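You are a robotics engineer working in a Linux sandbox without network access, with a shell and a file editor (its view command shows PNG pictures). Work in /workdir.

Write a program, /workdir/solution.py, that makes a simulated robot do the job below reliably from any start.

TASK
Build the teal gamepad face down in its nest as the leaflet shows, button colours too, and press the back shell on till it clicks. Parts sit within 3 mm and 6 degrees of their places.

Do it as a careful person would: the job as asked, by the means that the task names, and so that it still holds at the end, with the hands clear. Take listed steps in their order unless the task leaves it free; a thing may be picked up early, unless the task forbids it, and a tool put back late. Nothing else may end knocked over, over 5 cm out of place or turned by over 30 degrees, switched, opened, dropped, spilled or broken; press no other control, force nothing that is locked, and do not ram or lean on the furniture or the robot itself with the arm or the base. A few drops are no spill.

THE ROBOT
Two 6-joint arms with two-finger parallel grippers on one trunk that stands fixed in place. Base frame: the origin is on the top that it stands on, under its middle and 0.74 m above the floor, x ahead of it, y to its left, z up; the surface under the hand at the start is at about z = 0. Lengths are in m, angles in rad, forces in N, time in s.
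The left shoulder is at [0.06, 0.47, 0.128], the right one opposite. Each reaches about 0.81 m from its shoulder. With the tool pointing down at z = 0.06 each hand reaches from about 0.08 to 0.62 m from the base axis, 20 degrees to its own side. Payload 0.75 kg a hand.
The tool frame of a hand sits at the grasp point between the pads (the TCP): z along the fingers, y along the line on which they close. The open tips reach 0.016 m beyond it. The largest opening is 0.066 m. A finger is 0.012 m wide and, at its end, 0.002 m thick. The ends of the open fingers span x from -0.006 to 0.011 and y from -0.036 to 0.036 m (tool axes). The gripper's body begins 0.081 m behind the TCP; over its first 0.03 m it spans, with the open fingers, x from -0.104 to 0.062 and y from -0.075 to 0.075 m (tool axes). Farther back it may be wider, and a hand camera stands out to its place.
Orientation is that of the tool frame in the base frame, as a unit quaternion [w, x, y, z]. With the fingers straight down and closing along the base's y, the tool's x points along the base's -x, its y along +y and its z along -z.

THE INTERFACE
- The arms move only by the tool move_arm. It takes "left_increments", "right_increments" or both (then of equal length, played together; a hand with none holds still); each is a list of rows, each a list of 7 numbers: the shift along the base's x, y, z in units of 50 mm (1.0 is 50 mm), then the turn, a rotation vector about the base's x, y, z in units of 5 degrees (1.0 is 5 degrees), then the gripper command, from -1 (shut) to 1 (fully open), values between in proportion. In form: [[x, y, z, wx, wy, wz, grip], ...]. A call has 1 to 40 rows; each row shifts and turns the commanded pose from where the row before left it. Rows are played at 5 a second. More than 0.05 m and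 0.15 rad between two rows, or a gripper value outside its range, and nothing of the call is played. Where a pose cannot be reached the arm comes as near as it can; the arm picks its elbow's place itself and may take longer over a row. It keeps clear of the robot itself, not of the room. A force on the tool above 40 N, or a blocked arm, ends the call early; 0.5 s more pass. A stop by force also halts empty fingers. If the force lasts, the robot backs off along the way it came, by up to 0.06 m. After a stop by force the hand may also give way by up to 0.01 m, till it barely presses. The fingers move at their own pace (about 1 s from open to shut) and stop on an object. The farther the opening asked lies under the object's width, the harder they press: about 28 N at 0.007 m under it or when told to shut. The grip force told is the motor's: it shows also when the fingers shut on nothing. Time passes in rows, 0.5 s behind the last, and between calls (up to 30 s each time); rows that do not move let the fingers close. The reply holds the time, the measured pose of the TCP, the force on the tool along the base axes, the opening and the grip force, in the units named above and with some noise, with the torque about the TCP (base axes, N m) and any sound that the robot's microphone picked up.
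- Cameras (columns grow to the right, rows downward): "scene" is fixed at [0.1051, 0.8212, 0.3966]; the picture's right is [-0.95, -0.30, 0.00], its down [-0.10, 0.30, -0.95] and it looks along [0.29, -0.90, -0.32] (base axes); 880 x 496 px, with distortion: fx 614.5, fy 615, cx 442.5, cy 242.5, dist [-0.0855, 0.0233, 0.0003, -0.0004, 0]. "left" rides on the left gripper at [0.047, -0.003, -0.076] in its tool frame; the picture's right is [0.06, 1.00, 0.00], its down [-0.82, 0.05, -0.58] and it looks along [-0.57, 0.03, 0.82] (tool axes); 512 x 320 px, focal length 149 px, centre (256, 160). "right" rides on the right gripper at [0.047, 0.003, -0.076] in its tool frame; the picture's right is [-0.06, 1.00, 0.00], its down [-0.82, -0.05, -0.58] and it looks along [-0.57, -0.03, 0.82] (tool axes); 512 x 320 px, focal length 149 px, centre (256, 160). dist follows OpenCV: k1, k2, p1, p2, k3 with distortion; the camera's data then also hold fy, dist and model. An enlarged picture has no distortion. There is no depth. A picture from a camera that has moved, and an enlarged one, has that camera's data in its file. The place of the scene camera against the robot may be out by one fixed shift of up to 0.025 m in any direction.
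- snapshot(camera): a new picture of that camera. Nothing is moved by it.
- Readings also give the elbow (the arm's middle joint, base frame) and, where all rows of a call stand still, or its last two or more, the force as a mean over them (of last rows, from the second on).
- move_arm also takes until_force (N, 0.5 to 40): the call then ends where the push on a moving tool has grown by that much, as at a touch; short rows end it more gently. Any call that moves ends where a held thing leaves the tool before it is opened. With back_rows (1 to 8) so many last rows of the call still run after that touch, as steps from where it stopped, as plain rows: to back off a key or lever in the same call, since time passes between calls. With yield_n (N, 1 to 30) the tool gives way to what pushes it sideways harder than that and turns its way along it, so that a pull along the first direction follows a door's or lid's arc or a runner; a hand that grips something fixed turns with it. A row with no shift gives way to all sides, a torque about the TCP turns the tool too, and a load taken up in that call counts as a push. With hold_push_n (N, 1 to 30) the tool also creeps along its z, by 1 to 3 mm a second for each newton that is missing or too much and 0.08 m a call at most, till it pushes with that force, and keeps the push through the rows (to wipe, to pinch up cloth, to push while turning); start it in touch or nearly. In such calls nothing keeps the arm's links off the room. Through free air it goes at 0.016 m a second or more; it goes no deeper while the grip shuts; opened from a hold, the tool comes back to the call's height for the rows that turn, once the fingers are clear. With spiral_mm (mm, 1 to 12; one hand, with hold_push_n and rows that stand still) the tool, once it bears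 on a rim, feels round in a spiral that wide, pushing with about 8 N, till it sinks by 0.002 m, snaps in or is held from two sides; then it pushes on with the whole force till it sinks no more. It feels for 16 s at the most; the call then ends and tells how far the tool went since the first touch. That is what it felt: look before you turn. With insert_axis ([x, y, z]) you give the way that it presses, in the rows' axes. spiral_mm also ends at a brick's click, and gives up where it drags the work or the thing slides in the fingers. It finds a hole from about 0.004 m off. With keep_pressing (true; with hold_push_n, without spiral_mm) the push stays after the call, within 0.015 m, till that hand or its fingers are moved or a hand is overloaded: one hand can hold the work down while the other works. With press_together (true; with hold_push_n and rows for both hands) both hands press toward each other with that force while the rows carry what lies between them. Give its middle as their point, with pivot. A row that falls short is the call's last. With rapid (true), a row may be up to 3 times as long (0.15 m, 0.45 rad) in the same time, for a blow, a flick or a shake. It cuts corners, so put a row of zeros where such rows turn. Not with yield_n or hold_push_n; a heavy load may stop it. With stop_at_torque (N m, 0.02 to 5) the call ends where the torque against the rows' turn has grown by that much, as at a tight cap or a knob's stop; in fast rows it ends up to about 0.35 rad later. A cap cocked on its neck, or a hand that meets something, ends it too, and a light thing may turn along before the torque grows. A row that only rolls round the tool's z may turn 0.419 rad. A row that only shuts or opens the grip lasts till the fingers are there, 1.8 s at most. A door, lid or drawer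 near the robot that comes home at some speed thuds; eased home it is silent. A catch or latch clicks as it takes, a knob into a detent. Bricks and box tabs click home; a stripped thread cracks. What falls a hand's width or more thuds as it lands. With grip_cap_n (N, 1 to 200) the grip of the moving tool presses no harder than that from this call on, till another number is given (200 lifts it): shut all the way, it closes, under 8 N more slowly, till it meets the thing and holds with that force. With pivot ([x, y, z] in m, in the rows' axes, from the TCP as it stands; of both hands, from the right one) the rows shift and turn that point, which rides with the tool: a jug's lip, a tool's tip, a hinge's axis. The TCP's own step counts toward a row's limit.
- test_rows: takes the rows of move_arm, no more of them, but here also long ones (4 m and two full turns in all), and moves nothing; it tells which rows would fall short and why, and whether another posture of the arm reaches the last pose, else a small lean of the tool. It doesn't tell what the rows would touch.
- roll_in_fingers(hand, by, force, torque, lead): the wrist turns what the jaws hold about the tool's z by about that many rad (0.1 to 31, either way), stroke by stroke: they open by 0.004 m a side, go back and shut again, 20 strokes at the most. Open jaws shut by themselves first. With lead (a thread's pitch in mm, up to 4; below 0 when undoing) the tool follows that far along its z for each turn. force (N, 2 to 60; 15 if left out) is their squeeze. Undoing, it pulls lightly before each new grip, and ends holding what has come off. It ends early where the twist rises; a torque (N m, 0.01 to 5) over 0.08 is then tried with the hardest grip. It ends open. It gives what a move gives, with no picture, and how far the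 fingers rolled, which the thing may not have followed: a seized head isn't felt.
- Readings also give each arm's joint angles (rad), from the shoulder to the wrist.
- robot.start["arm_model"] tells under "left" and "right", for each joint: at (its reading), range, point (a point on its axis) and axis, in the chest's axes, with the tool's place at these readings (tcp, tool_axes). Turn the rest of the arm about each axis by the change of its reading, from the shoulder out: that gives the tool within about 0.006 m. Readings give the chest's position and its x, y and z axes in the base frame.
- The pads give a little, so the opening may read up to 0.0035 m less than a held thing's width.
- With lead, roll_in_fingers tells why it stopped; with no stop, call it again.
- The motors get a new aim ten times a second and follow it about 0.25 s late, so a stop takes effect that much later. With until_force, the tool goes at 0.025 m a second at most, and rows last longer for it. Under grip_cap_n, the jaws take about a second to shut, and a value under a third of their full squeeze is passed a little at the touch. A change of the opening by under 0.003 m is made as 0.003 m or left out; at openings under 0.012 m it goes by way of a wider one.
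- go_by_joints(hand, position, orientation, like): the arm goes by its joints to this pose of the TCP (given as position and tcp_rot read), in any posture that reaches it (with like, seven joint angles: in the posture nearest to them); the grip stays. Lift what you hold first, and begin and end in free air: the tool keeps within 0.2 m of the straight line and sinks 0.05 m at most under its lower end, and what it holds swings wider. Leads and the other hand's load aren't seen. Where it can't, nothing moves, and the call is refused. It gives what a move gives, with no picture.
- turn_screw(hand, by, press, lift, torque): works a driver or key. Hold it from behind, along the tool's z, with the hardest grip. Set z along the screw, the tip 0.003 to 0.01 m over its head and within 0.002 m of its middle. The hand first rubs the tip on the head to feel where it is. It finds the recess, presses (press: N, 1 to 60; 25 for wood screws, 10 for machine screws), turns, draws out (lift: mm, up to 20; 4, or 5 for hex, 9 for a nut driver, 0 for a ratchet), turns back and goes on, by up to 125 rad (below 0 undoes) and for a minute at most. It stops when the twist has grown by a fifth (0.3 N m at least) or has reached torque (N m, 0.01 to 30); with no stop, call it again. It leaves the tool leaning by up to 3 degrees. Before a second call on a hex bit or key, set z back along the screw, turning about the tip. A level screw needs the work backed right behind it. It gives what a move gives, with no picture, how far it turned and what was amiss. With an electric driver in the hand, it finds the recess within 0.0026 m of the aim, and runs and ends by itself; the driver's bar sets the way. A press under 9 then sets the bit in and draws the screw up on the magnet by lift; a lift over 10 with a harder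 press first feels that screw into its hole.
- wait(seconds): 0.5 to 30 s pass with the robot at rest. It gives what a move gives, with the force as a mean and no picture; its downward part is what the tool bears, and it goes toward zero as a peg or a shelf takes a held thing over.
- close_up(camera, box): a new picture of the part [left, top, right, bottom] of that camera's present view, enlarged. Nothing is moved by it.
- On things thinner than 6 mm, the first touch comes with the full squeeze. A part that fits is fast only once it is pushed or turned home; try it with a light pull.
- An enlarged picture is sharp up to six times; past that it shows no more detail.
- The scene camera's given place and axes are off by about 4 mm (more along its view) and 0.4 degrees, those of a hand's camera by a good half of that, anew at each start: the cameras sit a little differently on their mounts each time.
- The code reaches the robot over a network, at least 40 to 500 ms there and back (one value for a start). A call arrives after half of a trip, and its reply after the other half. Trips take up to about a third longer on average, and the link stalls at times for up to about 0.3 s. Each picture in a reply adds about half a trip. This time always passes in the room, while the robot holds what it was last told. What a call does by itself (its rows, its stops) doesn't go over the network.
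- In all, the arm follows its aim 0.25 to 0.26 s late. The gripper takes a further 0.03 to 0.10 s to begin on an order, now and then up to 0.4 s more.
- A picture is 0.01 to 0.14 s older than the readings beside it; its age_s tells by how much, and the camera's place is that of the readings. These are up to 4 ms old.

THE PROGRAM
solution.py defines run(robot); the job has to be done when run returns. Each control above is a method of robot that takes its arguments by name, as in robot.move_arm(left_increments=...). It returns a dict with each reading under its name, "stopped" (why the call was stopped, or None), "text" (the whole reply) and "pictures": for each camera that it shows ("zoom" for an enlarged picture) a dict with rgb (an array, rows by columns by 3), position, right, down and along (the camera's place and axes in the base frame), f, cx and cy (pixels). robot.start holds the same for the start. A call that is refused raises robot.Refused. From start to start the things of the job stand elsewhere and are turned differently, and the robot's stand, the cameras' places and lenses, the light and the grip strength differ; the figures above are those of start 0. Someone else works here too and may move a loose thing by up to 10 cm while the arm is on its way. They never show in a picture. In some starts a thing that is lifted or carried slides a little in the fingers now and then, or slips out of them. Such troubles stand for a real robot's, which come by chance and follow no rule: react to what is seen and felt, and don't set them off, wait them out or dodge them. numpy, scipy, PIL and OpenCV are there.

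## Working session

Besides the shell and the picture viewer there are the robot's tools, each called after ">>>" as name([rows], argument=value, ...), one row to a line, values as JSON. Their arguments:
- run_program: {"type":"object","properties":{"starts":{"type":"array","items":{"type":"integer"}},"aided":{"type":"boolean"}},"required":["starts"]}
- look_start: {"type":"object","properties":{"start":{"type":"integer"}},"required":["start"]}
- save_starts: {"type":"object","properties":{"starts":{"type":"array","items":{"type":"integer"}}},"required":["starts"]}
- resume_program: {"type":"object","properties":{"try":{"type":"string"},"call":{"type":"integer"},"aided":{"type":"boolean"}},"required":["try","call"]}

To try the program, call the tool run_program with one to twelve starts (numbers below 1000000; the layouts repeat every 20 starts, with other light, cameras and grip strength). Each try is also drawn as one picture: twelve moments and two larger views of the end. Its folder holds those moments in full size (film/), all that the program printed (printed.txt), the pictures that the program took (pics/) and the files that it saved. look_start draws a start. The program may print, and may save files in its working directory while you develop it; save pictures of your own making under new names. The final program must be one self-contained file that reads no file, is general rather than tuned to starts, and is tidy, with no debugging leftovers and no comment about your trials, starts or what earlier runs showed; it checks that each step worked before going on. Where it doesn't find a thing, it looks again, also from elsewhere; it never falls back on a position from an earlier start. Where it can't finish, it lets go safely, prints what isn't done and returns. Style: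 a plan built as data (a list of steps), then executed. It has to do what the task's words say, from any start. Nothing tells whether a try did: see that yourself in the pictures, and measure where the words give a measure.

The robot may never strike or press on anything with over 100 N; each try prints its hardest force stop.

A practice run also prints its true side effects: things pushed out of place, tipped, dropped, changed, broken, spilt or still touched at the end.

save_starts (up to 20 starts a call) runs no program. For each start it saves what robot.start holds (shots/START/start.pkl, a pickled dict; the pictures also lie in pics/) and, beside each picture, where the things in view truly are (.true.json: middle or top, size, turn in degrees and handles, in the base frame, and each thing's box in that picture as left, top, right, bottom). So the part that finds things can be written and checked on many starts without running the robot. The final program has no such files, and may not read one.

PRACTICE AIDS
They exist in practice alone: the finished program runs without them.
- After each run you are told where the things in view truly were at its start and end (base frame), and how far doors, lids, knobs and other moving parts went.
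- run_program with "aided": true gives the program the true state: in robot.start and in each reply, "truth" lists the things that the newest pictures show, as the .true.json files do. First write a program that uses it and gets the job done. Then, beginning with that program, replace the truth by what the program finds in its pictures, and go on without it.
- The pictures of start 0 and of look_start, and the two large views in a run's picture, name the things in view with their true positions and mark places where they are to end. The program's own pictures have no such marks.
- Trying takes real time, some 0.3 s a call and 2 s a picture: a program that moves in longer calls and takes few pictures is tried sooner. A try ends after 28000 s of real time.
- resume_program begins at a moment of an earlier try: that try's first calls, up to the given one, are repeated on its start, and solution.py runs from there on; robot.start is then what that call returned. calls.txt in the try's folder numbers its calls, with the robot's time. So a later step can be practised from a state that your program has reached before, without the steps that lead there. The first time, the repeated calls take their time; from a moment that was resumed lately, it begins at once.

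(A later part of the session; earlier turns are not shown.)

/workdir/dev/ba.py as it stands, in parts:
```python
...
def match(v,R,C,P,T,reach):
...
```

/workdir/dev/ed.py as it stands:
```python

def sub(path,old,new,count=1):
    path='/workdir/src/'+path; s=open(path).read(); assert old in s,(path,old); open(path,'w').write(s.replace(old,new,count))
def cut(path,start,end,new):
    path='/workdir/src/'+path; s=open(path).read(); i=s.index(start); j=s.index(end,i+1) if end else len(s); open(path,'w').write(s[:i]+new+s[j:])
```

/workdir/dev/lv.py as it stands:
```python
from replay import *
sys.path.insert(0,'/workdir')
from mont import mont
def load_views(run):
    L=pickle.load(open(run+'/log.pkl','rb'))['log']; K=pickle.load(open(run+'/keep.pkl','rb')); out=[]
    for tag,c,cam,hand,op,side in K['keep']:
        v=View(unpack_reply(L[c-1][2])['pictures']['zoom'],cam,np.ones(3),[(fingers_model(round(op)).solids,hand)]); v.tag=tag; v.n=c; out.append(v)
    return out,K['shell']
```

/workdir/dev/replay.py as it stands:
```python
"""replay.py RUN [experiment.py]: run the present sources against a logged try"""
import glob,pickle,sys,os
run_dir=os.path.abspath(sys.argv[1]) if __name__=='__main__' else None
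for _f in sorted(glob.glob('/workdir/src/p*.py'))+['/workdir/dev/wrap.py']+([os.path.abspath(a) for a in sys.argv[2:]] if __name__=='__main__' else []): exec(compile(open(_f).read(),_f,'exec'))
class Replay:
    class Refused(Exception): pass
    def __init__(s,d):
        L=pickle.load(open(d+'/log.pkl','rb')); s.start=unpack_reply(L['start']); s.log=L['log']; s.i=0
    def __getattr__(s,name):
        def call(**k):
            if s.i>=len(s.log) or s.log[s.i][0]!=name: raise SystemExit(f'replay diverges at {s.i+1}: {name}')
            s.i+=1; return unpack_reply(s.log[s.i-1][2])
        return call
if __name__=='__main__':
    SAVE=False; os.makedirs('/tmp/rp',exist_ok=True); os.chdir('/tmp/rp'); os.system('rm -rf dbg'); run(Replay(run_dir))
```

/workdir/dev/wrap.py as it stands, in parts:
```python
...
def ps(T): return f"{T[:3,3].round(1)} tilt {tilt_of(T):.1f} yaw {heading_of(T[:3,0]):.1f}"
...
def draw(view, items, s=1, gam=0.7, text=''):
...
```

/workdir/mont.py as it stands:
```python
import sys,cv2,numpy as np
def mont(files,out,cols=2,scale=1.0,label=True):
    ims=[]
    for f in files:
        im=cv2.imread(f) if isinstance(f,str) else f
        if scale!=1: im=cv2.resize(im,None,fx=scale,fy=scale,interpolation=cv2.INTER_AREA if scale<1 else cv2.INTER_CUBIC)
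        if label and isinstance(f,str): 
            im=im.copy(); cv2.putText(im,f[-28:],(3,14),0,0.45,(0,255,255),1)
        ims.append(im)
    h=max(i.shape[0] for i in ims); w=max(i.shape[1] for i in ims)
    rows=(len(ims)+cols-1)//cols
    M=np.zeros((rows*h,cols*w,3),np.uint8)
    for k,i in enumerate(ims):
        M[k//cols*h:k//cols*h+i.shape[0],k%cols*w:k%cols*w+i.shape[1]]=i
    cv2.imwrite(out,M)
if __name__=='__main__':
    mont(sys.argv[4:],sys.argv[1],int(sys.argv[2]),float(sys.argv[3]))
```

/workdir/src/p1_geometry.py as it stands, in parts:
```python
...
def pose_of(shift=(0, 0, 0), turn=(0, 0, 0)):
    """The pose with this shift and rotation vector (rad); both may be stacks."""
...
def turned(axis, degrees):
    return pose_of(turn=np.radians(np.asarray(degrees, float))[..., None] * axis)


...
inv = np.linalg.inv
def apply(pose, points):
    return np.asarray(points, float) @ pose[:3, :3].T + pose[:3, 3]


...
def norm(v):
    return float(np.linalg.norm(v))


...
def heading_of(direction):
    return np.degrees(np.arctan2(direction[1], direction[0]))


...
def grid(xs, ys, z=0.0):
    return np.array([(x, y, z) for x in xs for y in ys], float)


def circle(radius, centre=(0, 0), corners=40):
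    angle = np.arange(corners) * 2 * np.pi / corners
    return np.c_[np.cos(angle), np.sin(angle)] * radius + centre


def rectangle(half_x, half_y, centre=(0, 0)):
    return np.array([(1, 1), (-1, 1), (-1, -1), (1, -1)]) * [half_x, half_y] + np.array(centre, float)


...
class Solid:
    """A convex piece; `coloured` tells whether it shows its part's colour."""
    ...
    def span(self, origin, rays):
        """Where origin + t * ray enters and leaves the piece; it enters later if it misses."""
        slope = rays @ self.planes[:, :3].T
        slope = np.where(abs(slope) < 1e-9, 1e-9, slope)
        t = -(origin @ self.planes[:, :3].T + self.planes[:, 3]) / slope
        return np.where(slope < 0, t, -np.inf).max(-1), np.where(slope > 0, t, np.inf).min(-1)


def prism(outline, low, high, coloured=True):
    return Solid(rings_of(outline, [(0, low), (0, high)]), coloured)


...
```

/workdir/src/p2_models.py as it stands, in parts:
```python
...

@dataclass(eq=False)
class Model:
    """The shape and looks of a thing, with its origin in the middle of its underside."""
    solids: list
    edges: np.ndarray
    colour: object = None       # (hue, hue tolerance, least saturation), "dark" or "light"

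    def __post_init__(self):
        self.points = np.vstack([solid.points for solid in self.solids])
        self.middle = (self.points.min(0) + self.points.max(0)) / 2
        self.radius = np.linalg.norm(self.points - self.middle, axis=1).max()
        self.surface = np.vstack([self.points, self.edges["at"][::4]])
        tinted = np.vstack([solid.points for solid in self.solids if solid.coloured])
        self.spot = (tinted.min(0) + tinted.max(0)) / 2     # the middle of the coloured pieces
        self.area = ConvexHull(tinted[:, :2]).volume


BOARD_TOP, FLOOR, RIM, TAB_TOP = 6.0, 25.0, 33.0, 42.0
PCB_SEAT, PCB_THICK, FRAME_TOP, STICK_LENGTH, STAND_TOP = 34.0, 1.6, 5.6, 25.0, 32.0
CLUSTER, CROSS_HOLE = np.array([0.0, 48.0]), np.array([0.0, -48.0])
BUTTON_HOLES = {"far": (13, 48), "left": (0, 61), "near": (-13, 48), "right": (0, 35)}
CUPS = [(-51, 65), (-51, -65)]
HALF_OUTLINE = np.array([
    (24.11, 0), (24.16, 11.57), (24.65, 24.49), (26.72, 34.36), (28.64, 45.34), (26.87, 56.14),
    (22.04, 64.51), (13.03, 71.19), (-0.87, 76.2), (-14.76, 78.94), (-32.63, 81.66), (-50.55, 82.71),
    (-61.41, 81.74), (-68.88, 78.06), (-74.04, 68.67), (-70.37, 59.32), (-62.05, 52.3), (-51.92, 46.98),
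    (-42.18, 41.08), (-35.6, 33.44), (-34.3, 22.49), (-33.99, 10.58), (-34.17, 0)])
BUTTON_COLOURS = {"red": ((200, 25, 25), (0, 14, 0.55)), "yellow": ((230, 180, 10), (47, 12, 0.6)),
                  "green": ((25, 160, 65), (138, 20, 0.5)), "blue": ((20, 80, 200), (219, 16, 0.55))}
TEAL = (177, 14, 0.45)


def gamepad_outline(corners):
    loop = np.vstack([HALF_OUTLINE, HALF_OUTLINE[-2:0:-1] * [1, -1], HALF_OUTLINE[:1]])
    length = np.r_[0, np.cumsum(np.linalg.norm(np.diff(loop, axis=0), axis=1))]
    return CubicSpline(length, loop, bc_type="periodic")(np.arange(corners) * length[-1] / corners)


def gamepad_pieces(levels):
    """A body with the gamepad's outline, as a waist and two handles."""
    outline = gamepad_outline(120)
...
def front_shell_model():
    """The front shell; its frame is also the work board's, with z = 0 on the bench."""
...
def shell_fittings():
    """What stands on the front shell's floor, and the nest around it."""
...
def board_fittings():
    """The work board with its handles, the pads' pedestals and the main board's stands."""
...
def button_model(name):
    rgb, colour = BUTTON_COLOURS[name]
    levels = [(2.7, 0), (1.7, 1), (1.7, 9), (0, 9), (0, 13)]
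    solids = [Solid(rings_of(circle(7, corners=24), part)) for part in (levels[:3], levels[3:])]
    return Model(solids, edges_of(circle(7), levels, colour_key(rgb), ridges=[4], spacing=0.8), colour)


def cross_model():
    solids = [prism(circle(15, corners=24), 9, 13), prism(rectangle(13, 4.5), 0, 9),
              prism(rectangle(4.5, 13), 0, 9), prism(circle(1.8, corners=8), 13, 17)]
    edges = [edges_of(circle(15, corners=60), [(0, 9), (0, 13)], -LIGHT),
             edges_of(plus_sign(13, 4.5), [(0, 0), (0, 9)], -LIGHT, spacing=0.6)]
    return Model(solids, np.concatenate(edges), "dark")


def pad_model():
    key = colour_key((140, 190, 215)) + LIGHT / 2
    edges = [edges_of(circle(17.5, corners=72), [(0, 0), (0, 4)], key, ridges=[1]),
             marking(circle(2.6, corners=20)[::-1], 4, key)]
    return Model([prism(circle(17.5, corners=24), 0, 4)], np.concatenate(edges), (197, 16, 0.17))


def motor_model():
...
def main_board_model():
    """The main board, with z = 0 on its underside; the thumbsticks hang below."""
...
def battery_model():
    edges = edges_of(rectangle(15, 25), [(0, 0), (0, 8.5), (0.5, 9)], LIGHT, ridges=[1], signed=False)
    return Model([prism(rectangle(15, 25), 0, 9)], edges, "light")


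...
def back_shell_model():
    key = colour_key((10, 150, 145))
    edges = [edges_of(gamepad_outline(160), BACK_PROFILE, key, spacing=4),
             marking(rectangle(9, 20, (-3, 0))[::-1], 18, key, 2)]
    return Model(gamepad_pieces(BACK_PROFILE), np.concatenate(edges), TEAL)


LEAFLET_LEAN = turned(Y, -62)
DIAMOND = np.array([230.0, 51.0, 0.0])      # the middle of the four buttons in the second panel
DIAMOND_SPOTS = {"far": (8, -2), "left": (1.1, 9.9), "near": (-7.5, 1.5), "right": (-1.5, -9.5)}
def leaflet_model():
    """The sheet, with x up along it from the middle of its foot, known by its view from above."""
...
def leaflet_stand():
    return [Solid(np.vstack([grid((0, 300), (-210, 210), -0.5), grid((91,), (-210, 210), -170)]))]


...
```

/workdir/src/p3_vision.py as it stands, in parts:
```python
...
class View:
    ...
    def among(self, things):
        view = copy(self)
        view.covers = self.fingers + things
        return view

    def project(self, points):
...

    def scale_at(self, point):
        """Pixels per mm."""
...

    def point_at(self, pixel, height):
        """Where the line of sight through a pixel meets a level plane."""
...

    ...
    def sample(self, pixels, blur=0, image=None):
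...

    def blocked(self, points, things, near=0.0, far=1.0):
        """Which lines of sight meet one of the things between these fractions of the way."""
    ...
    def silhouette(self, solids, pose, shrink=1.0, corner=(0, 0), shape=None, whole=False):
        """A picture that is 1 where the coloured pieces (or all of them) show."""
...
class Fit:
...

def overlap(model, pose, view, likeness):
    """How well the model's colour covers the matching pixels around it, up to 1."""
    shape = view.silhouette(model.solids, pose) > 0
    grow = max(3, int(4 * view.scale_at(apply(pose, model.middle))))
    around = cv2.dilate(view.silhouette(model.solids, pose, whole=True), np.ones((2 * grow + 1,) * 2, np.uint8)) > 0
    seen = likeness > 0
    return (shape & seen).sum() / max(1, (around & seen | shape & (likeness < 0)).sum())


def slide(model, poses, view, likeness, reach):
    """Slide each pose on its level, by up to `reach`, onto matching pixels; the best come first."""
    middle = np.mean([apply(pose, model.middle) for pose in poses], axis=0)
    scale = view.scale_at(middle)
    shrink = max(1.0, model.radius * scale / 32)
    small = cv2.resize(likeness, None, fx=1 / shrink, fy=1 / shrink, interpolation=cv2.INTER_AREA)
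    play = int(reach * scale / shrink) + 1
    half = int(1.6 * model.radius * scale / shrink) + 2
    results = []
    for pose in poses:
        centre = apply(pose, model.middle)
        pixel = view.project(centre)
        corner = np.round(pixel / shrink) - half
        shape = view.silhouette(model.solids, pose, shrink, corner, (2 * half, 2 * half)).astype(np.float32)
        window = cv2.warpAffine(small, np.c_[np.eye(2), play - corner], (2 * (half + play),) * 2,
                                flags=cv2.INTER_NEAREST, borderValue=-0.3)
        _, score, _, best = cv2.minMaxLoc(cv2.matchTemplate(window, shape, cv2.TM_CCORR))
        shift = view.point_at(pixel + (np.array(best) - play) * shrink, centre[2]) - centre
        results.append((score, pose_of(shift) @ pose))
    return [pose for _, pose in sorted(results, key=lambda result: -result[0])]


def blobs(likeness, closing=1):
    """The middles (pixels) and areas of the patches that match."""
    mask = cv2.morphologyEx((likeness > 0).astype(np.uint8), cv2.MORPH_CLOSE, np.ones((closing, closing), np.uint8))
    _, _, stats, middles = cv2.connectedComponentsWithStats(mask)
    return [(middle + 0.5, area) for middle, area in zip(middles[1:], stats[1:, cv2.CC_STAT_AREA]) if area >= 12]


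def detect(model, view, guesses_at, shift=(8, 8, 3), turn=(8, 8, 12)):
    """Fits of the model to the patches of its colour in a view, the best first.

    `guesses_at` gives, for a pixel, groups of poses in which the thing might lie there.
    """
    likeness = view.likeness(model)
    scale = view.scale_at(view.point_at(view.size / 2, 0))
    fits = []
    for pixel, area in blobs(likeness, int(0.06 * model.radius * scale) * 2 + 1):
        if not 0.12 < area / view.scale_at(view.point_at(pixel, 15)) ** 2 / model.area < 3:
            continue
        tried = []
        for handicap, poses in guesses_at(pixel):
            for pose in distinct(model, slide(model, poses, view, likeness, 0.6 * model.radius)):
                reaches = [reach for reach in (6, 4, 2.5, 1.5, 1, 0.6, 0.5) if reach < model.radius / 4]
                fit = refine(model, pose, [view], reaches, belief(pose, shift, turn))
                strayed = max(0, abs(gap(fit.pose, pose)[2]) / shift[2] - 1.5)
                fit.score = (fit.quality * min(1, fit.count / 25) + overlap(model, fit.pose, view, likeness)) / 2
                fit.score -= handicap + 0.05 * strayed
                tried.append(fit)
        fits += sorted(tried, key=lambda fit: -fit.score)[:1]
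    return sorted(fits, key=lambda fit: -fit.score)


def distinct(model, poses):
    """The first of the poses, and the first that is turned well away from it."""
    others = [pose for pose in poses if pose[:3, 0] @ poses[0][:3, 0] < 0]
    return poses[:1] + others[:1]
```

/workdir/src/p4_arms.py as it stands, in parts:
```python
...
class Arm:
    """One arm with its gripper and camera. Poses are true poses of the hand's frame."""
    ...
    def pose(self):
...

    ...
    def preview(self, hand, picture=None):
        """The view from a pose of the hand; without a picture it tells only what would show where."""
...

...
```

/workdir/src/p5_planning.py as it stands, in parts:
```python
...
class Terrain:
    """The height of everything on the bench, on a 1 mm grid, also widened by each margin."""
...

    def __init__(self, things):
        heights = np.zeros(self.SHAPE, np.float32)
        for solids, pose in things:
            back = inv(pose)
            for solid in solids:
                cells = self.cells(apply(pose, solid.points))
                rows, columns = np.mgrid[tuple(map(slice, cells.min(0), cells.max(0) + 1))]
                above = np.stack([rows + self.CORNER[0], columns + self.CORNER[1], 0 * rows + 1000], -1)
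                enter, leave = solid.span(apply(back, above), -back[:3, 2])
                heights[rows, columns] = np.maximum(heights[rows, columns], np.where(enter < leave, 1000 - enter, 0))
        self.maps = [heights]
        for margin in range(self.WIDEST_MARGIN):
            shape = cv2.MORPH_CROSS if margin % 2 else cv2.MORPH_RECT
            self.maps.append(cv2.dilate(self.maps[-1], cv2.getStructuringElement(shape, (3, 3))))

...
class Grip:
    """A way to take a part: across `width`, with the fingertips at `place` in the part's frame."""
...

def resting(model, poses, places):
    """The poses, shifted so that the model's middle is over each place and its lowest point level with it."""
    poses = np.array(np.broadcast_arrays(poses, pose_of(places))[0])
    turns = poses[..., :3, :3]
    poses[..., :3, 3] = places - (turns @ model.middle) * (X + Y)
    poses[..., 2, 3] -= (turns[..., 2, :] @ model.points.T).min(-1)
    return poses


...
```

View /workdir/v/a.png

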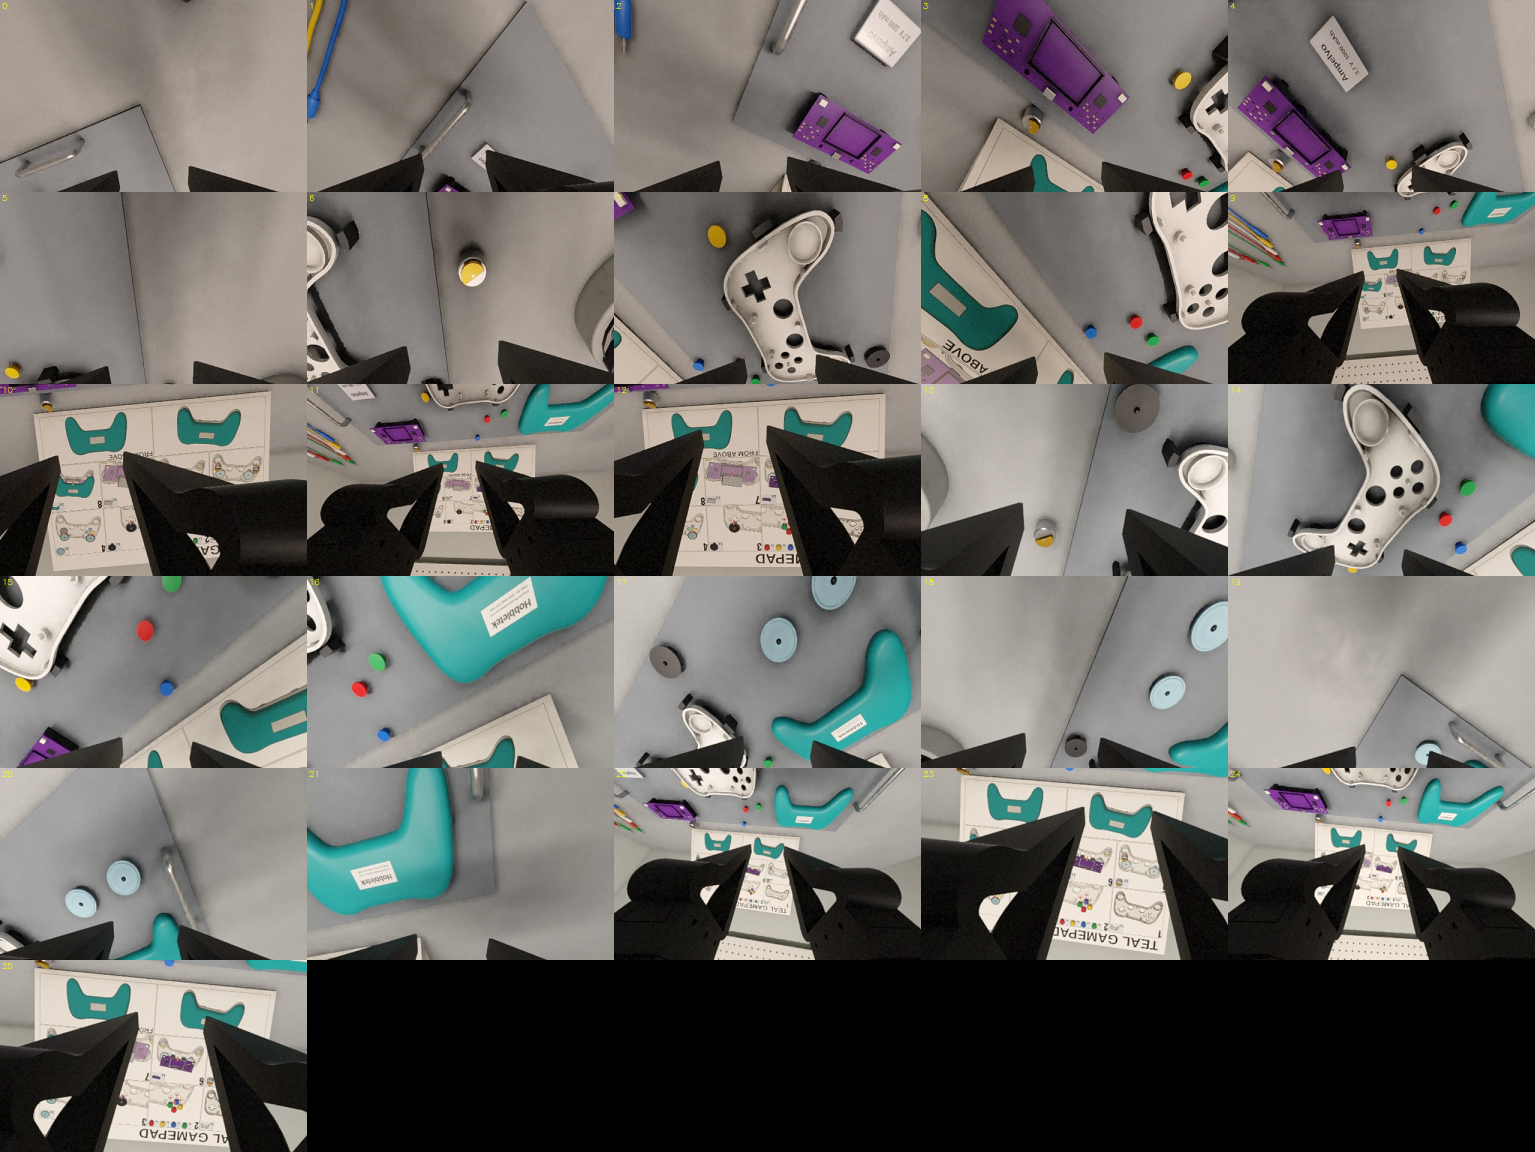

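```bash
cd /workdir; cp src/p6_job.py dev/old_p6.py; rm src/p6_job.py
python3 - <<'E'
import sys; sys.path.insert(0,'dev')
from ed import *
cut('p5_planning.py','@dataclass(eq=False)\nclass Part','def resting','''@dataclass(eq=False)
class Part:
    name: str
    model: Model
    grips: list
    rests: list                 # (handicap, turns) in which it may be found lying
    ways: int                   # in how many ways round it fits its seat
    entry: float                # how far above its seat it first meets the shell
    release: float = 0.0        # how far above its seat it is let go
    seat: np.ndarray = None     # in the front shell's frame
    stand: np.ndarray = None    # where it can be set down, if it doesn't stand on a flat top
    pose: np.ndarray = None     # None while it isn't known, or in a hand
    score: float = 0.0          # how well it was seen there
    seated: bool = False

    def seats(self, shell):
        return shell @ self.seat @ turned(Z, np.arange(self.ways) * 360 / self.ways)


def lying(tilt, headings=(0,), spins=(0,)):
    return np.array([turned(Z, heading) @ turned(Y, tilt) @ turned(Z, spin) for heading in headings for spin in spins])


def gamepad_parts():
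    """The loose parts by name; the buttons get their seats from the leaflet."""
    def every(step, end=360):
        return range(0, end, step)

    parts = [Part(f"{colour} button", button_model(colour), [Grip(14, (0, 0, 9.3)), Grip(10.6, (0, 0, 6), leans=(120, 180))],
                  [(0, lying(0)), (0.03, lying(79, every(15))), (0.05, lying(180))], 24, 9, 2.5)
             for colour in BUTTON_COLOURS]
    parts.append(Part("cross", cross_model(), [Grip(30, (0, 0, 9)), Grip(30, (0, 0, 13), leans=(120, 180))],
                      [(0, lying(0, every(5, 90))), (0.08, lying(180, every(15, 90)))], 4, 9, 1, pose_of((*CROSS_HOLE, 16))))
    pad, motor = pad_model(), motor_model()
    motor_rests = [(0, lying(0, every(15)))] + [(0.03, lying(90, [heading], every(45))) for heading in every(30)]
    for side, centre, cup in zip(("left", "right"), (CLUSTER, CROSS_HOLE), CUPS):
        parts.append(Part(f"{side} pad", pad, [Grip(35, (0, 0, 0.6), leans=(0, 35), level=True)],
                          [(0, lying(0))], 24, 4.5, 0.5, pose_of((*centre, 29))))
        parts.append(Part(f"{side} motor", motor, [Grip(22, (0, 0, 9))], motor_rests, 1, 6, 0, pose_of((*cup, FLOOR))))
    parts.append(Part("main board", main_board_model(),
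                      [Grip(34.6, (-4, 0, 2.3), (90, 270), level=True), Grip(54.6, (-4, 0, 2.3), (0, 180), level=True)],
                      [(0, lying(0, every(6))), (0.02, lying(50, every(8)))], 1, 16, 0,
                      pose_of((-6, 0, PCB_SEAT)), pose_of((80, -185, STAND_TOP))))
    parts.append(Part("battery", battery_model(),
                      [Grip(30, (0, 0, 4.6), (90, 270), (0, 45), True), Grip(50, (0, 0, 4.6), (0, 180), (0, 45), True)],
                      [(0, lying(0, every(6, 180)))], 2, 4, 0, pose_of((-10, 0, PCB_SEAT + PCB_THICK))))
    parts.append(Part("back shell", back_shell_model(), [Grip(58.3, (-5, 0, 1.5), (90, 270), (0, 40), True)],
                      [(0, lying(0, every(6)))], 1, 9, 0, pose_of(RIM * Z)))
    return {part.name: part for part in parts}


''')
sub('p2_models.py','''        self.area = ConvexHull(tinted[:, :2]).volume
''','''        self.area = ConvexHull(tinted[:, :2]).volume

    def corners(self, pose, spare):
        """Points around the thing, for framing a picture."""
        low, high = self.points.min(0) - spare * (X + Y), self.points.max(0) + spare * (X + Y)
        return apply(pose, np.vstack([grid((low[0], high[0]), (low[1], high[1]), z) for z in (low[2], high[2])]))
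''')
sub('p3_vision.py','''        view = copy(self)
        view.covers = self.fingers + things
        return view
''','''        """The same view, knowing of these things as well."""
        def shows(points):
            pixels = self.project(points)
            return (pixels.max(0) > 0).all() and (pixels.min(0) < self.size).all()

        view = copy(self)
        view.covers = self.fingers + [([s for s in solids if shows(apply(pose, s.points))], pose) for solids, pose in things]
        return view
''')
E
cat > src/p6_bench.py <<'E'


# -------------------------------------------------------------------------------- bench

SURE, DOUBTFUL = 0.7, 0.5       # scores of a fit


def level(pose):
    """The pose on the bench's top that has the same place and heading."""
    return pose_of(pose[:3, 3] * (X + Y)) @ turned(Z, heading_of(pose[:3, 0]))


class Bench:
    """What is known of the things on the bench, and how to find them in a view."""

    def __init__(self):
        self.shell_model, self.leaflet_model = front_shell_model(), leaflet_model()
        self.shell_fittings, self.board_fittings, self.stand = shell_fittings(), board_fittings(), leaflet_stand()
        self.pole = [prism(circle(60, corners=12), 0, 600)]
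        self.shell = None           # the pose of the front shell and its work board
        self.leaflet = None
        self.parts = gamepad_parts()

    def things(self, without=None):
        """(solids, pose) of everything whose place is known."""
        things = [(self.pole, np.eye(4)), (self.shell_model.solids + self.shell_fittings + self.board_fittings, self.shell)]
        if self.leaflet is not None:
            things.append((self.stand, self.leaflet))
        return things + [(part.model.solids, self.shell @ part.seat if part.seated else part.pose)
                         for part in self.parts.values() if part is not without and part.pose is not None]

    def terrain(self, without=None, layer=0):
        """The heights of the things; a layer stands for what may lie about unseen."""
        if self.shell is None:
            return Terrain([(self.pole + [prism(rectangle(400, 600, (400, 0)), 0, 90)], np.eye(4))])
        things = self.things(without)
        if self.leaflet is None:
            things.append(([Solid(np.vstack([grid((135, 400), (-350, 350)), grid((235, 400), (-350, 350), 270)]))], self.shell))
        return Terrain(things, layer)

    def ground(self, point):
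        """The height of the flat top under a point."""
        tops = [solid for solid in self.board_fittings + self.shell_model.solids if solid.points[:, 2].max() <= FLOOR]
        spans = [solid.span(apply(inv(self.shell), point * (X + Y)), Z) for solid in tops]
        return max([0] + [leave for enter, leave in spans if enter < leave])

    def spot_shell(self, view):
        """The best fit of the front shell anywhere in a view."""
        def guesses_at(pixel):
            return [(0, resting(self.shell_model, lying(0, range(0, 360, 6)), view.point_at(pixel, FLOOR) - 3 * Z))]

        return (detect(self.shell_model, view, guesses_at, 20, 5) or [Fit(np.eye(4))])[0]

    def shell_view(self, view, load=()):
        """The view with all that may hide the front shell's edges."""
        seated = [(part.model.solids, self.shell @ part.seat) for part in self.parts.values() if part.seated]
        return view.among([(self.shell_fittings, self.shell), *seated, *load])

    def spot_leaflet(self, view):
        """The best fit of the leaflet in a view, standing behind the work board and facing it."""
        upright = self.shell @ LEAFLET_LEAN
        spot = apply(upright, self.leaflet_model.spot)

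        def guesses_at(pixel):
            place = view.point_at(pixel, spot[2])
            return [(0, [pose_of(place - spot) @ upright])] if apply(inv(self.shell), place)[0] > 150 else []

        return (detect(self.leaflet_model, view, guesses_at, (15, 15, 3), (0.7, 1, 4)) or [Fit(np.eye(4))])[0]

    def read_colours(self, view):
        """Which colour the leaflet shows at each button hole; None if that can't be made out."""
        shifts = grid(np.arange(-12, 13), np.arange(-12, 13))
        seen = {}
        for colour in BUTTON_COLOURS:
            likeness = view.likeness(self.parts[f"{colour} button"].model)
            likeness = cv2.GaussianBlur(likeness, (0, 0), 1.5 * view.scale_at(apply(self.leaflet, DIAMOND)))
            for hole, spot in DIAMOND_SPOTS.items():
                pixels = view.project(apply(self.leaflet, DIAMOND + shifts + (*spot, 0)))
                seen[hole, colour] = view.sample(pixels[None], image=likeness)[0]
        ranked = sorted((np.min([seen[pair] for pair in zip(DIAMOND_SPOTS, order)], axis=0).max(), order)
                        for order in permutations(BUTTON_COLOURS))
        (second, _), (best, order) = ranked[-2:]
        return dict(zip(DIAMOND_SPOTS, order)) if best > 0.2 and best > second + 0.5 else None

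    def spot(self, part, view):
        """Fits of a part's model in a view, the best first."""
        model = part.model
        others = [other for other in self.parts.values() if other.pose is not None and other is not part]
        taken = [(other.model.solids, self.shell @ other.seat) for other in others if other.seated and other.model is model]
        taken += [(self.stand, self.leaflet)] if self.leaflet is not None else []

        def guesses_at(pixel):
            place = view.point_at(pixel, BOARD_TOP + model.spot[2] - model.points[:, 2].min())
            if place[0] < 50 or abs(apply(inv(self.shell), place)[1]) > 420 or view.blocked(place[None], taken)[0]:
                return
            for handicap, turns in part.rests:
                poses = resting(model, turns, np.zeros(3))
                spots = poses[:, :3, :3] @ model.spot + poses[:, :3, 3]
                height = spots[:, 2].mean()
                for ground in {self.ground(view.point_at(pixel, height + top)) for top in (BOARD_TOP, 14, FLOOR)}:
                    place = view.point_at(pixel, height + ground)
                    if abs(self.ground(place) - ground) < 7:
                        yield handicap, pose_of((place - spots) * (X + Y) + ground * Z) @ poses

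        hiding = [(other.model.solids, other.pose) for other in others if other.seated or other.model.radius > 50]
        view = view.among([(self.shell_model.solids + self.shell_fittings, self.shell)] + hiding)
        return detect(model, view, guesses_at, (8, 8, max(3, model.radius / 8)))

    def note(self, part, fit):
        """Take a fit as the place of the part or its twin, unless something was seen better."""
        middle = apply(fit.pose, part.model.middle)

        def covers(other):
            return norm(apply(other.pose, other.model.middle) - middle) < 0.6 * min(other.model.radius, 30)

        loose = [other for other in self.parts.values() if not other.seated]
        there = [other for other in loose if other.pose is not None and covers(other)]
        twins = [other for other in loose if other.model is part.model]
        owner = min(twins, key=lambda twin: (twin not in there, twin.score))
        if all(fit.score > other.score for other in there + [owner]):
            for other in there:
                other.pose, other.score = None, 0
            owner.pose, owner.score = fit.pose, fit.score

    def scan(self, view, parts):
        """Note every one of these parts that the view shows."""
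        for part in {part.model: part for part in parts}.values():
            for fit in self.spot(part, view):
                if fit.score > DOUBTFUL:
                    self.note(part, fit)
E
python3 - <<'E'
import sys; sys.path.insert(0,'/workdir/dev')
from ed import *
sub('p5_planning.py','''    def __init__(self, things):
        heights = np.zeros(self.SHAPE, np.float32)''','''    def __init__(self, things, layer=0):
        heights = np.full(self.SHAPE, layer, np.float32)''')
E
cat > dev/t2.py <<'E'
import sys; sys.path.insert(0,'/workdir/dev')
from lv import *
V,shell=load_views('/workdir/runs/010_start6')
B=Bench(); B.shell=shell
ims=[]
for k,v in enumerate(V):
    t=time.time(); f=B.spot_shell(v); t1=time.time(); g=B.spot_leaflet(v)
    print(k,v.tag,'shell %.2f %.2f'%(f.quality,f.score),ps(f.pose) if f.score>.3 else '','%.1fs'%(t1-t),'| leaflet %.2f %.2f'%(g.quality,g.score),g.count,ps(g.pose) if g.score>.3 else '','%.1fs'%(time.time()-t1))
    if g.score>.4: ims.append(draw(v,[(B.leaflet_model,g.pose)],text=str(k)))
mont(ims,'/workdir/v/a.png',3,0.9)
E
python3 dev/t2.py
```

```text
Traceback (most recent call last):
  File "/workdir/dev/t2.py", line 7, in <module>
    t=time.time(); f=B.spot_shell(v); t1=time.time(); g=B.spot_leaflet(v)
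                     ~~~~~~~~~~~~^^^
  File "/workdir/src/p6_bench.py", line 52, in spot_shell
    return (detect(self.shell_model, view, guesses_at, 20, 5) or [Fit(np.eye(4))])[0]
            ~~~~~~^^^^^^^^^^^^^^^^^^^^^^^^^^^^^^^^^^^^^^^^^^^
  File "/workdir/src/p3_vision.py", line 244, in detect
    strayed = max(0, abs(gap(fit.pose, pose)[2]) / shift[2] - 1.5)
                                                   ~~~~~^^^
TypeError: 'int' object is not subscriptable
```

```bash
cd /workdir; sed -i 's/guesses_at, 20, 5)/guesses_at, (20, 20, 20), 5)/' src/p6_bench.py; python3 dev/t2.py
```

```text
0 survey shell 0.12 0.41 [ 313.6 -347.9   -0.5] tilt 1.3 yaw 96.4 0.3s | leaflet 0.00 0.00 0  0.0s
1 survey shell 0.04 0.47 [ 449.8 -386.6    3.8] tilt 1.3 yaw -106.5 0.3s | leaflet 0.00 0.00 0  0.0s
2 survey shell 0.20 0.37 [ 488.5 -170.6    0.4] tilt 2.1 yaw 9.6 0.3s | leaflet 0.00 0.00 0  0.0s
3 survey shell 0.19 0.39 [369.8 -33.6   7.9] tilt 4.9 yaw 81.2 0.4s | leaflet 0.78 0.80 63 [467.    2.8   1.1] tilt 60.9 yaw 0.9 0.0s
4 survey shell 0.29 0.49 [ 516.1 -205.5    4. ] tilt 2.9 yaw -95.6 0.3s | leaflet 0.00 0.00 0  0.0s
5 survey shell 0.02 0.42 [ 108.  -101.6    6.6] tilt 0.9 yaw -42.5 0.1s | leaflet 0.00 0.00 0  0.0s
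6 survey shell 0.05 0.38 [130.9  52.2  -2. ] tilt 3.7 yaw 130.0 0.1s | leaflet 0.00 0.00 0  0.0s
7 survey shell 0.21 0.45 [500.2 -31.1  -4.1] tilt 10.6 yaw -96.3 0.3s | leaflet 0.00 0.00 0  0.0s
8 survey shell 0.22 0.46 [307.3   9.8   3.4] tilt 6.4 yaw -3.4 0.2s | leaflet 0.72 0.75 106 [468.6   3.5   0.7] tilt 61.7 yaw -0.4 0.0s
9 leaflet shell 0.00 0.00  0.0s | leaflet 0.86 0.78 197 [468.2   3.4   0.8] tilt 61.6 yaw -0.2 0.1s
10 leaflet shell 0.00 0.00  0.0s | leaflet 0.82 0.81 197 [467.    3.3   1.3] tilt 61.2 yaw -0.0 0.1s
11 leaflet shell 0.22 0.39 [ 349.1 -316.5    4.1] tilt 4.7 yaw 94.2 0.4s | leaflet 0.89 0.81 166 [474.3   2.1  -4.1] tilt 62.7 yaw 0.7 0.1s
12 leaflet shell 0.00 0.00  0.0s | leaflet 0.71 0.76 167 [472.8   2.6  -3.3] tilt 62.2 yaw 0.8 0.1s
13 survey shell 0.05 0.47 [108.3  10.6  21.6] tilt 2.8 yaw -0.3 0.3s | leaflet 0.00 0.00 0  0.0s
14 survey shell 0.39 0.57 [492.3  10.5   3.5] tilt 12.0 yaw -97.8 0.3s | leaflet 0.33 0.51 24 [482.3 111.5  -0.1] tilt 62.0 yaw 0.7 0.0s
15 survey shell 0.17 0.42 [278.3 -75.9 -18.3] tilt 3.9 yaw -56.1 0.3s | leaflet 0.39 0.56 85 [465.1 204.9   3. ] tilt 62.2 yaw 0.9 0.0s
16 survey shell 0.21 0.45 [488.1 123.1   7. ] tilt 8.0 yaw 176.9 0.3s | leaflet 0.21 0.52 46 [481.9 200.8   0.3] tilt 62.1 yaw 0.7 0.0s
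17 survey shell 0.16 0.49 [153.4  85.9   8.4] tilt 3.1 yaw 1.1 0.4s | leaflet 0.00 0.00 0  0.0s
18 survey shell 0.03 0.44 [ 79.6 104.5  -6.7] tilt 1.6 yaw 47.2 0.1s | leaflet 0.00 0.00 0  0.0s
19 survey shell 0.11 0.48 [312.6 350.5  -1.1] tilt 0.9 yaw -93.2 0.2s | leaflet 0.00 0.00 0  0.0s
20 survey shell 0.02 0.46 [402.2 384.9   0.5] tilt 0.6 yaw 124.5 0.1s | leaflet 0.00 0.00 0  0.0s
21 survey shell 0.36 0.30  0.1s | leaflet 0.00 0.00 0  0.0s
22 leaflet shell 0.23 0.47 [314.6  -5.7 -10. ] tilt 6.9 yaw -3.8 0.1s | leaflet 0.85 0.76 186 [471.7   2.4  -0.2] tilt 62.1 yaw -0.7 0.1s
23 leaflet shell 0.00 0.00  0.0s | leaflet 0.80 0.79 186 [467.9   4.1   1.3] tilt 61.5 yaw -0.4 0.1s
24 leaflet shell 0.28 0.41 [322.9   1.  -10.2] tilt 9.8 yaw 2.7 0.3s | leaflet 0.84 0.76 177 [469.3   3.4   0.2] tilt 61.8 yaw -0.9 0.1s
25 leaflet shell 0.00 0.00  0.0s | leaflet 0.82 0.81 177 [467.2   4.1   1.4] tilt 61.2 yaw -1.0 0.1s
```

```bash
cd /workdir; python3 - <<'E'
import sys; sys.path.insert(0,'/workdir/dev')
from ed import *
cut('p3_vision.py','def overlap','def slide','''def overlap(model, pose, view, likeness):
    """How well the model's colour shows where it should, and not around it; from 0 to 1."""
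    shape = view.silhouette(model.solids, pose) > 0
    grow = max(3, int(4 * view.scale_at(apply(pose, model.middle))))
    around = (cv2.dilate(shape.astype(np.uint8), np.ones((2 * grow + 1,) * 2, np.uint8)) > 0) & ~shape
    inside, outside = ((region & (likeness > 0)).sum() / max(1, (region & (likeness != 0)).sum()) for region in (shape, around))
    return inside * (1 - outside)


''')
E
cat > dev/t3.py <<'E'
import sys; sys.path.insert(0,'/workdir/dev')
from lv import *
V,shell=load_views('/workdir/runs/010_start6')
B=Bench(); B.shell=shell
ims=[]
for k in (7,14,17,24):
    v=V[k]; L=v.likeness(B.shell_model); f=B.spot_shell(v); print(f.quality,f.score,ps(f.pose))
    ims+= [draw(v,[(B.shell_model,f.pose)],text=str(k)), cv2.cvtColor(((L+1)*127).astype(np.uint8),cv2.COLOR_GRAY2BGR)]
mont(ims,'/workdir/v/a.png',4,0.6)
E
python3 dev/t3.py
```

```text
0.2489065205355247 0.32068385579970604 [302.2  52.4  -8.5] tilt 6.2 yaw 4.8
0.3883495145631068 0.5363084718336253 [492.3  10.5   3.5] tilt 12.0 yaw -97.8
0.16234711805979413 0.4524274518308996 [153.4  85.9   8.4] tilt 3.1 yaw 1.1
0.28432788773281614 0.3826958374250248 [322.9   1.  -10.2] tilt 9.8 yaw 2.7
```

View /workdir/v/a.png

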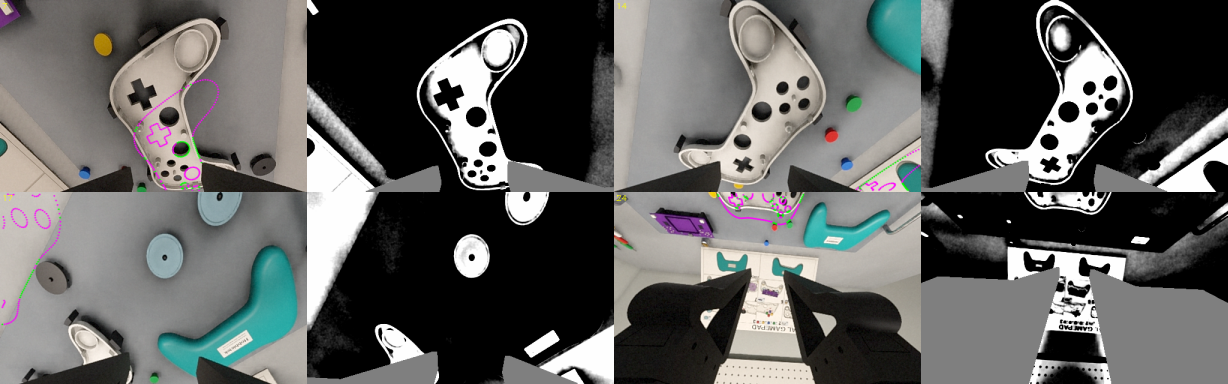

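```bash
cd /workdir; python3 - <<'E'
import sys; sys.path.insert(0,'/workdir/dev')
from ed import *
cut('p3_vision.py','def blobs','def detect','''def blobs(likeness):
    """The middles (pixels) and areas of the patches that match."""
    _, _, stats, middles = cv2.connectedComponentsWithStats((likeness > 0).astype(np.uint8))
    return [(middle + 0.5, area) for middle, area in zip(middles[1:], stats[1:, cv2.CC_STAT_AREA]) if area >= 12]


''')
sub('p3_vision.py','''    likeness = view.likeness(model)
    scale = view.scale_at(view.point_at(view.size / 2, 0))
    fits = []
    for pixel, area in blobs(likeness, int(0.06 * model.radius * scale) * 2 + 1):
''','''    closing = int(0.07 * model.radius * view.scale_at(view.point_at(view.size / 2, 0))) * 2 + 1
    likeness = cv2.morphologyEx(view.likeness(model), cv2.MORPH_CLOSE, cv2.getStructuringElement(cv2.MORPH_ELLIPSE, (closing,) * 2))
    fits = []
    for pixel, area in blobs(likeness):
''')
E
cat > dev/t3.py <<'E'
import sys,json; sys.path.insert(0,'/workdir/dev')
from lv import *
V,shell=load_views('/workdir/runs/010_start6')
B=Bench(); B.shell=shell
for k in (7,14):
    f=B.spot_shell(V[k]); print(f.quality,f.score,ps(f.pose))
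ims=[]
for s in range(20):
    class R: start=pickle.load(open(f'/workdir/shots/{s}/start.pkl','rb'))
    tr=[t for t in json.load(open(f'/workdir/shots/{s}/pics/000_scene.true.json')) if 'work board' in t['name']][0]
    out=[]
    for side in ('left','right'):
        a=Arm(R,side); v=a.preview(a.pose); f=B.spot_shell(v)
        out.append('q%.2f s%.2f %s'%(f.quality,f.score,(f.pose[:2,3]-np.array(tr['centre'][:2])*1000).round(0)))
        if f.quality<.55: ims+= [draw(v,[(B.shell_model,f.pose)],text=f'{s}'), cv2.cvtColor(((v.likeness(B.shell_model)+1)*127).astype(np.uint8),cv2.COLOR_GRAY2BGR)]
    print(s,*out,sep='  |  ')
if ims: mont(ims[:16],'/workdir/v/a.png',4,0.7)
E
python3 dev/t3.py
```

```text
0.30472620801777206 0.3331112826598165 [300.8  48.4  -4.1] tilt 4.1 yaw 5.3
0.23308884630454324 0.31376218528897354 [302.9 -13.  -11.7] tilt 1.5 yaw -1.5Traceback (most recent call last):
  File "/workdir/dev/t3.py", line 10, in <module>
    tr=[t for t in json.load(open(f'/workdir/shots/{s}/pics/000_scene.true.json')) if 'work board' in t['name']][0]
                                                                                                      ~^^^^^^^^
TypeError: string indices must be integers, not 'str'
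```

```bash
cd /workdir; python3 - <<'E'
import sys; sys.path.insert(0,'/workdir/dev')
from ed import *
sub('p3_vision.py','''            for pose in distinct(model, slide(model, poses, view, likeness, 0.6 * model.radius)):
''','''            for reach in (0.6, 0.25, 0.1):
                poses = slide(model, poses, view, likeness, reach * model.radius)[:max(4, len(poses) // 2)]
            for pose in distinct(poses):
''')
sub('p3_vision.py','def distinct(model, poses)','def distinct(poses)')
E
sed -i "s/000_scene.true.json')) if/000_scene.true.json'))['things'] if/" dev/t3.py; python3 dev/t3.py
```

```text
0.9950617283950617 0.847615575821971 [301.4   1.1   0.7] tilt 0.2 yaw 0.5
1.0 0.8059018996751957 [300.9   1.4   0.5] tilt 0.1 yaw 0.6
0  |  q0.99 s0.84 [-17. -15.]  |  q0.90 s0.78 [  8. -22.]
1  |  q0.91 s0.74 [-12.  13.]  |  q0.79 s0.76 [2. 4.]
2  |  q0.85 s0.72 [ 3. -9.]  |  q0.94 s0.76 [29.  5.]
3  |  q0.94 s0.78 [ -4. -15.]  |  q0.85 s0.77 [-7. -1.]
4  |  q0.53 s0.54 [ -2. -19.]  |  q0.93 s0.84 [ 21. -12.]
5  |  q0.93 s0.78 [ -1. -12.]  |  q0.71 s0.66 [-0. -7.]
6  |  q0.79 s0.73 [13.  2.]  |  q0.99 s0.84 [ -9. -10.]
7  |  q0.72 s0.68 [-1. -4.]  |  q0.83 s0.75 [ 9. -3.]
8  |  q0.73 s0.68 [-17.  12.]  |  q0.83 s0.77 [11.  7.]
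9  |  q0.96 s0.78 [ -2. -10.]  |  q0.89 s0.80 [ 8. -3.]
10  |  q0.97 s0.83 [-2. 11.]  |  q0.94 s0.78 [-17.   1.]
11  |  q0.69 s0.64 [ -2. -15.]  |  q0.85 s0.77 [-6.  2.]
12  |  q0.88 s0.75 [  6. -11.]  |  q0.98 s0.83 [-1.  2.]
13  |  q0.67 s0.72 [21.  5.]  |  q0.87 s0.79 [ 11. -12.]
14  |  q0.88 s0.74 [-4. 19.]  |  q1.00 s0.85 [-12.  -2.]
15  |  q0.63 s0.61 [13.  4.]  |  q0.90 s0.79 [-2. 10.]
16  |  q0.78 s0.69 [6. 1.]  |  q0.95 s0.80 [-27.  -0.]
17  |  q0.99 s0.79 [-16.  11.]  |  q0.86 s0.78 [-2.  1.]
18  |  q0.98 s0.81 [ 6. -8.]  |  q0.88 s0.77 [ 1. -1.]
19  |  q0.85 s0.71 [4. 5.]  |  q0.98 s0.86 [-1.  0.]
```

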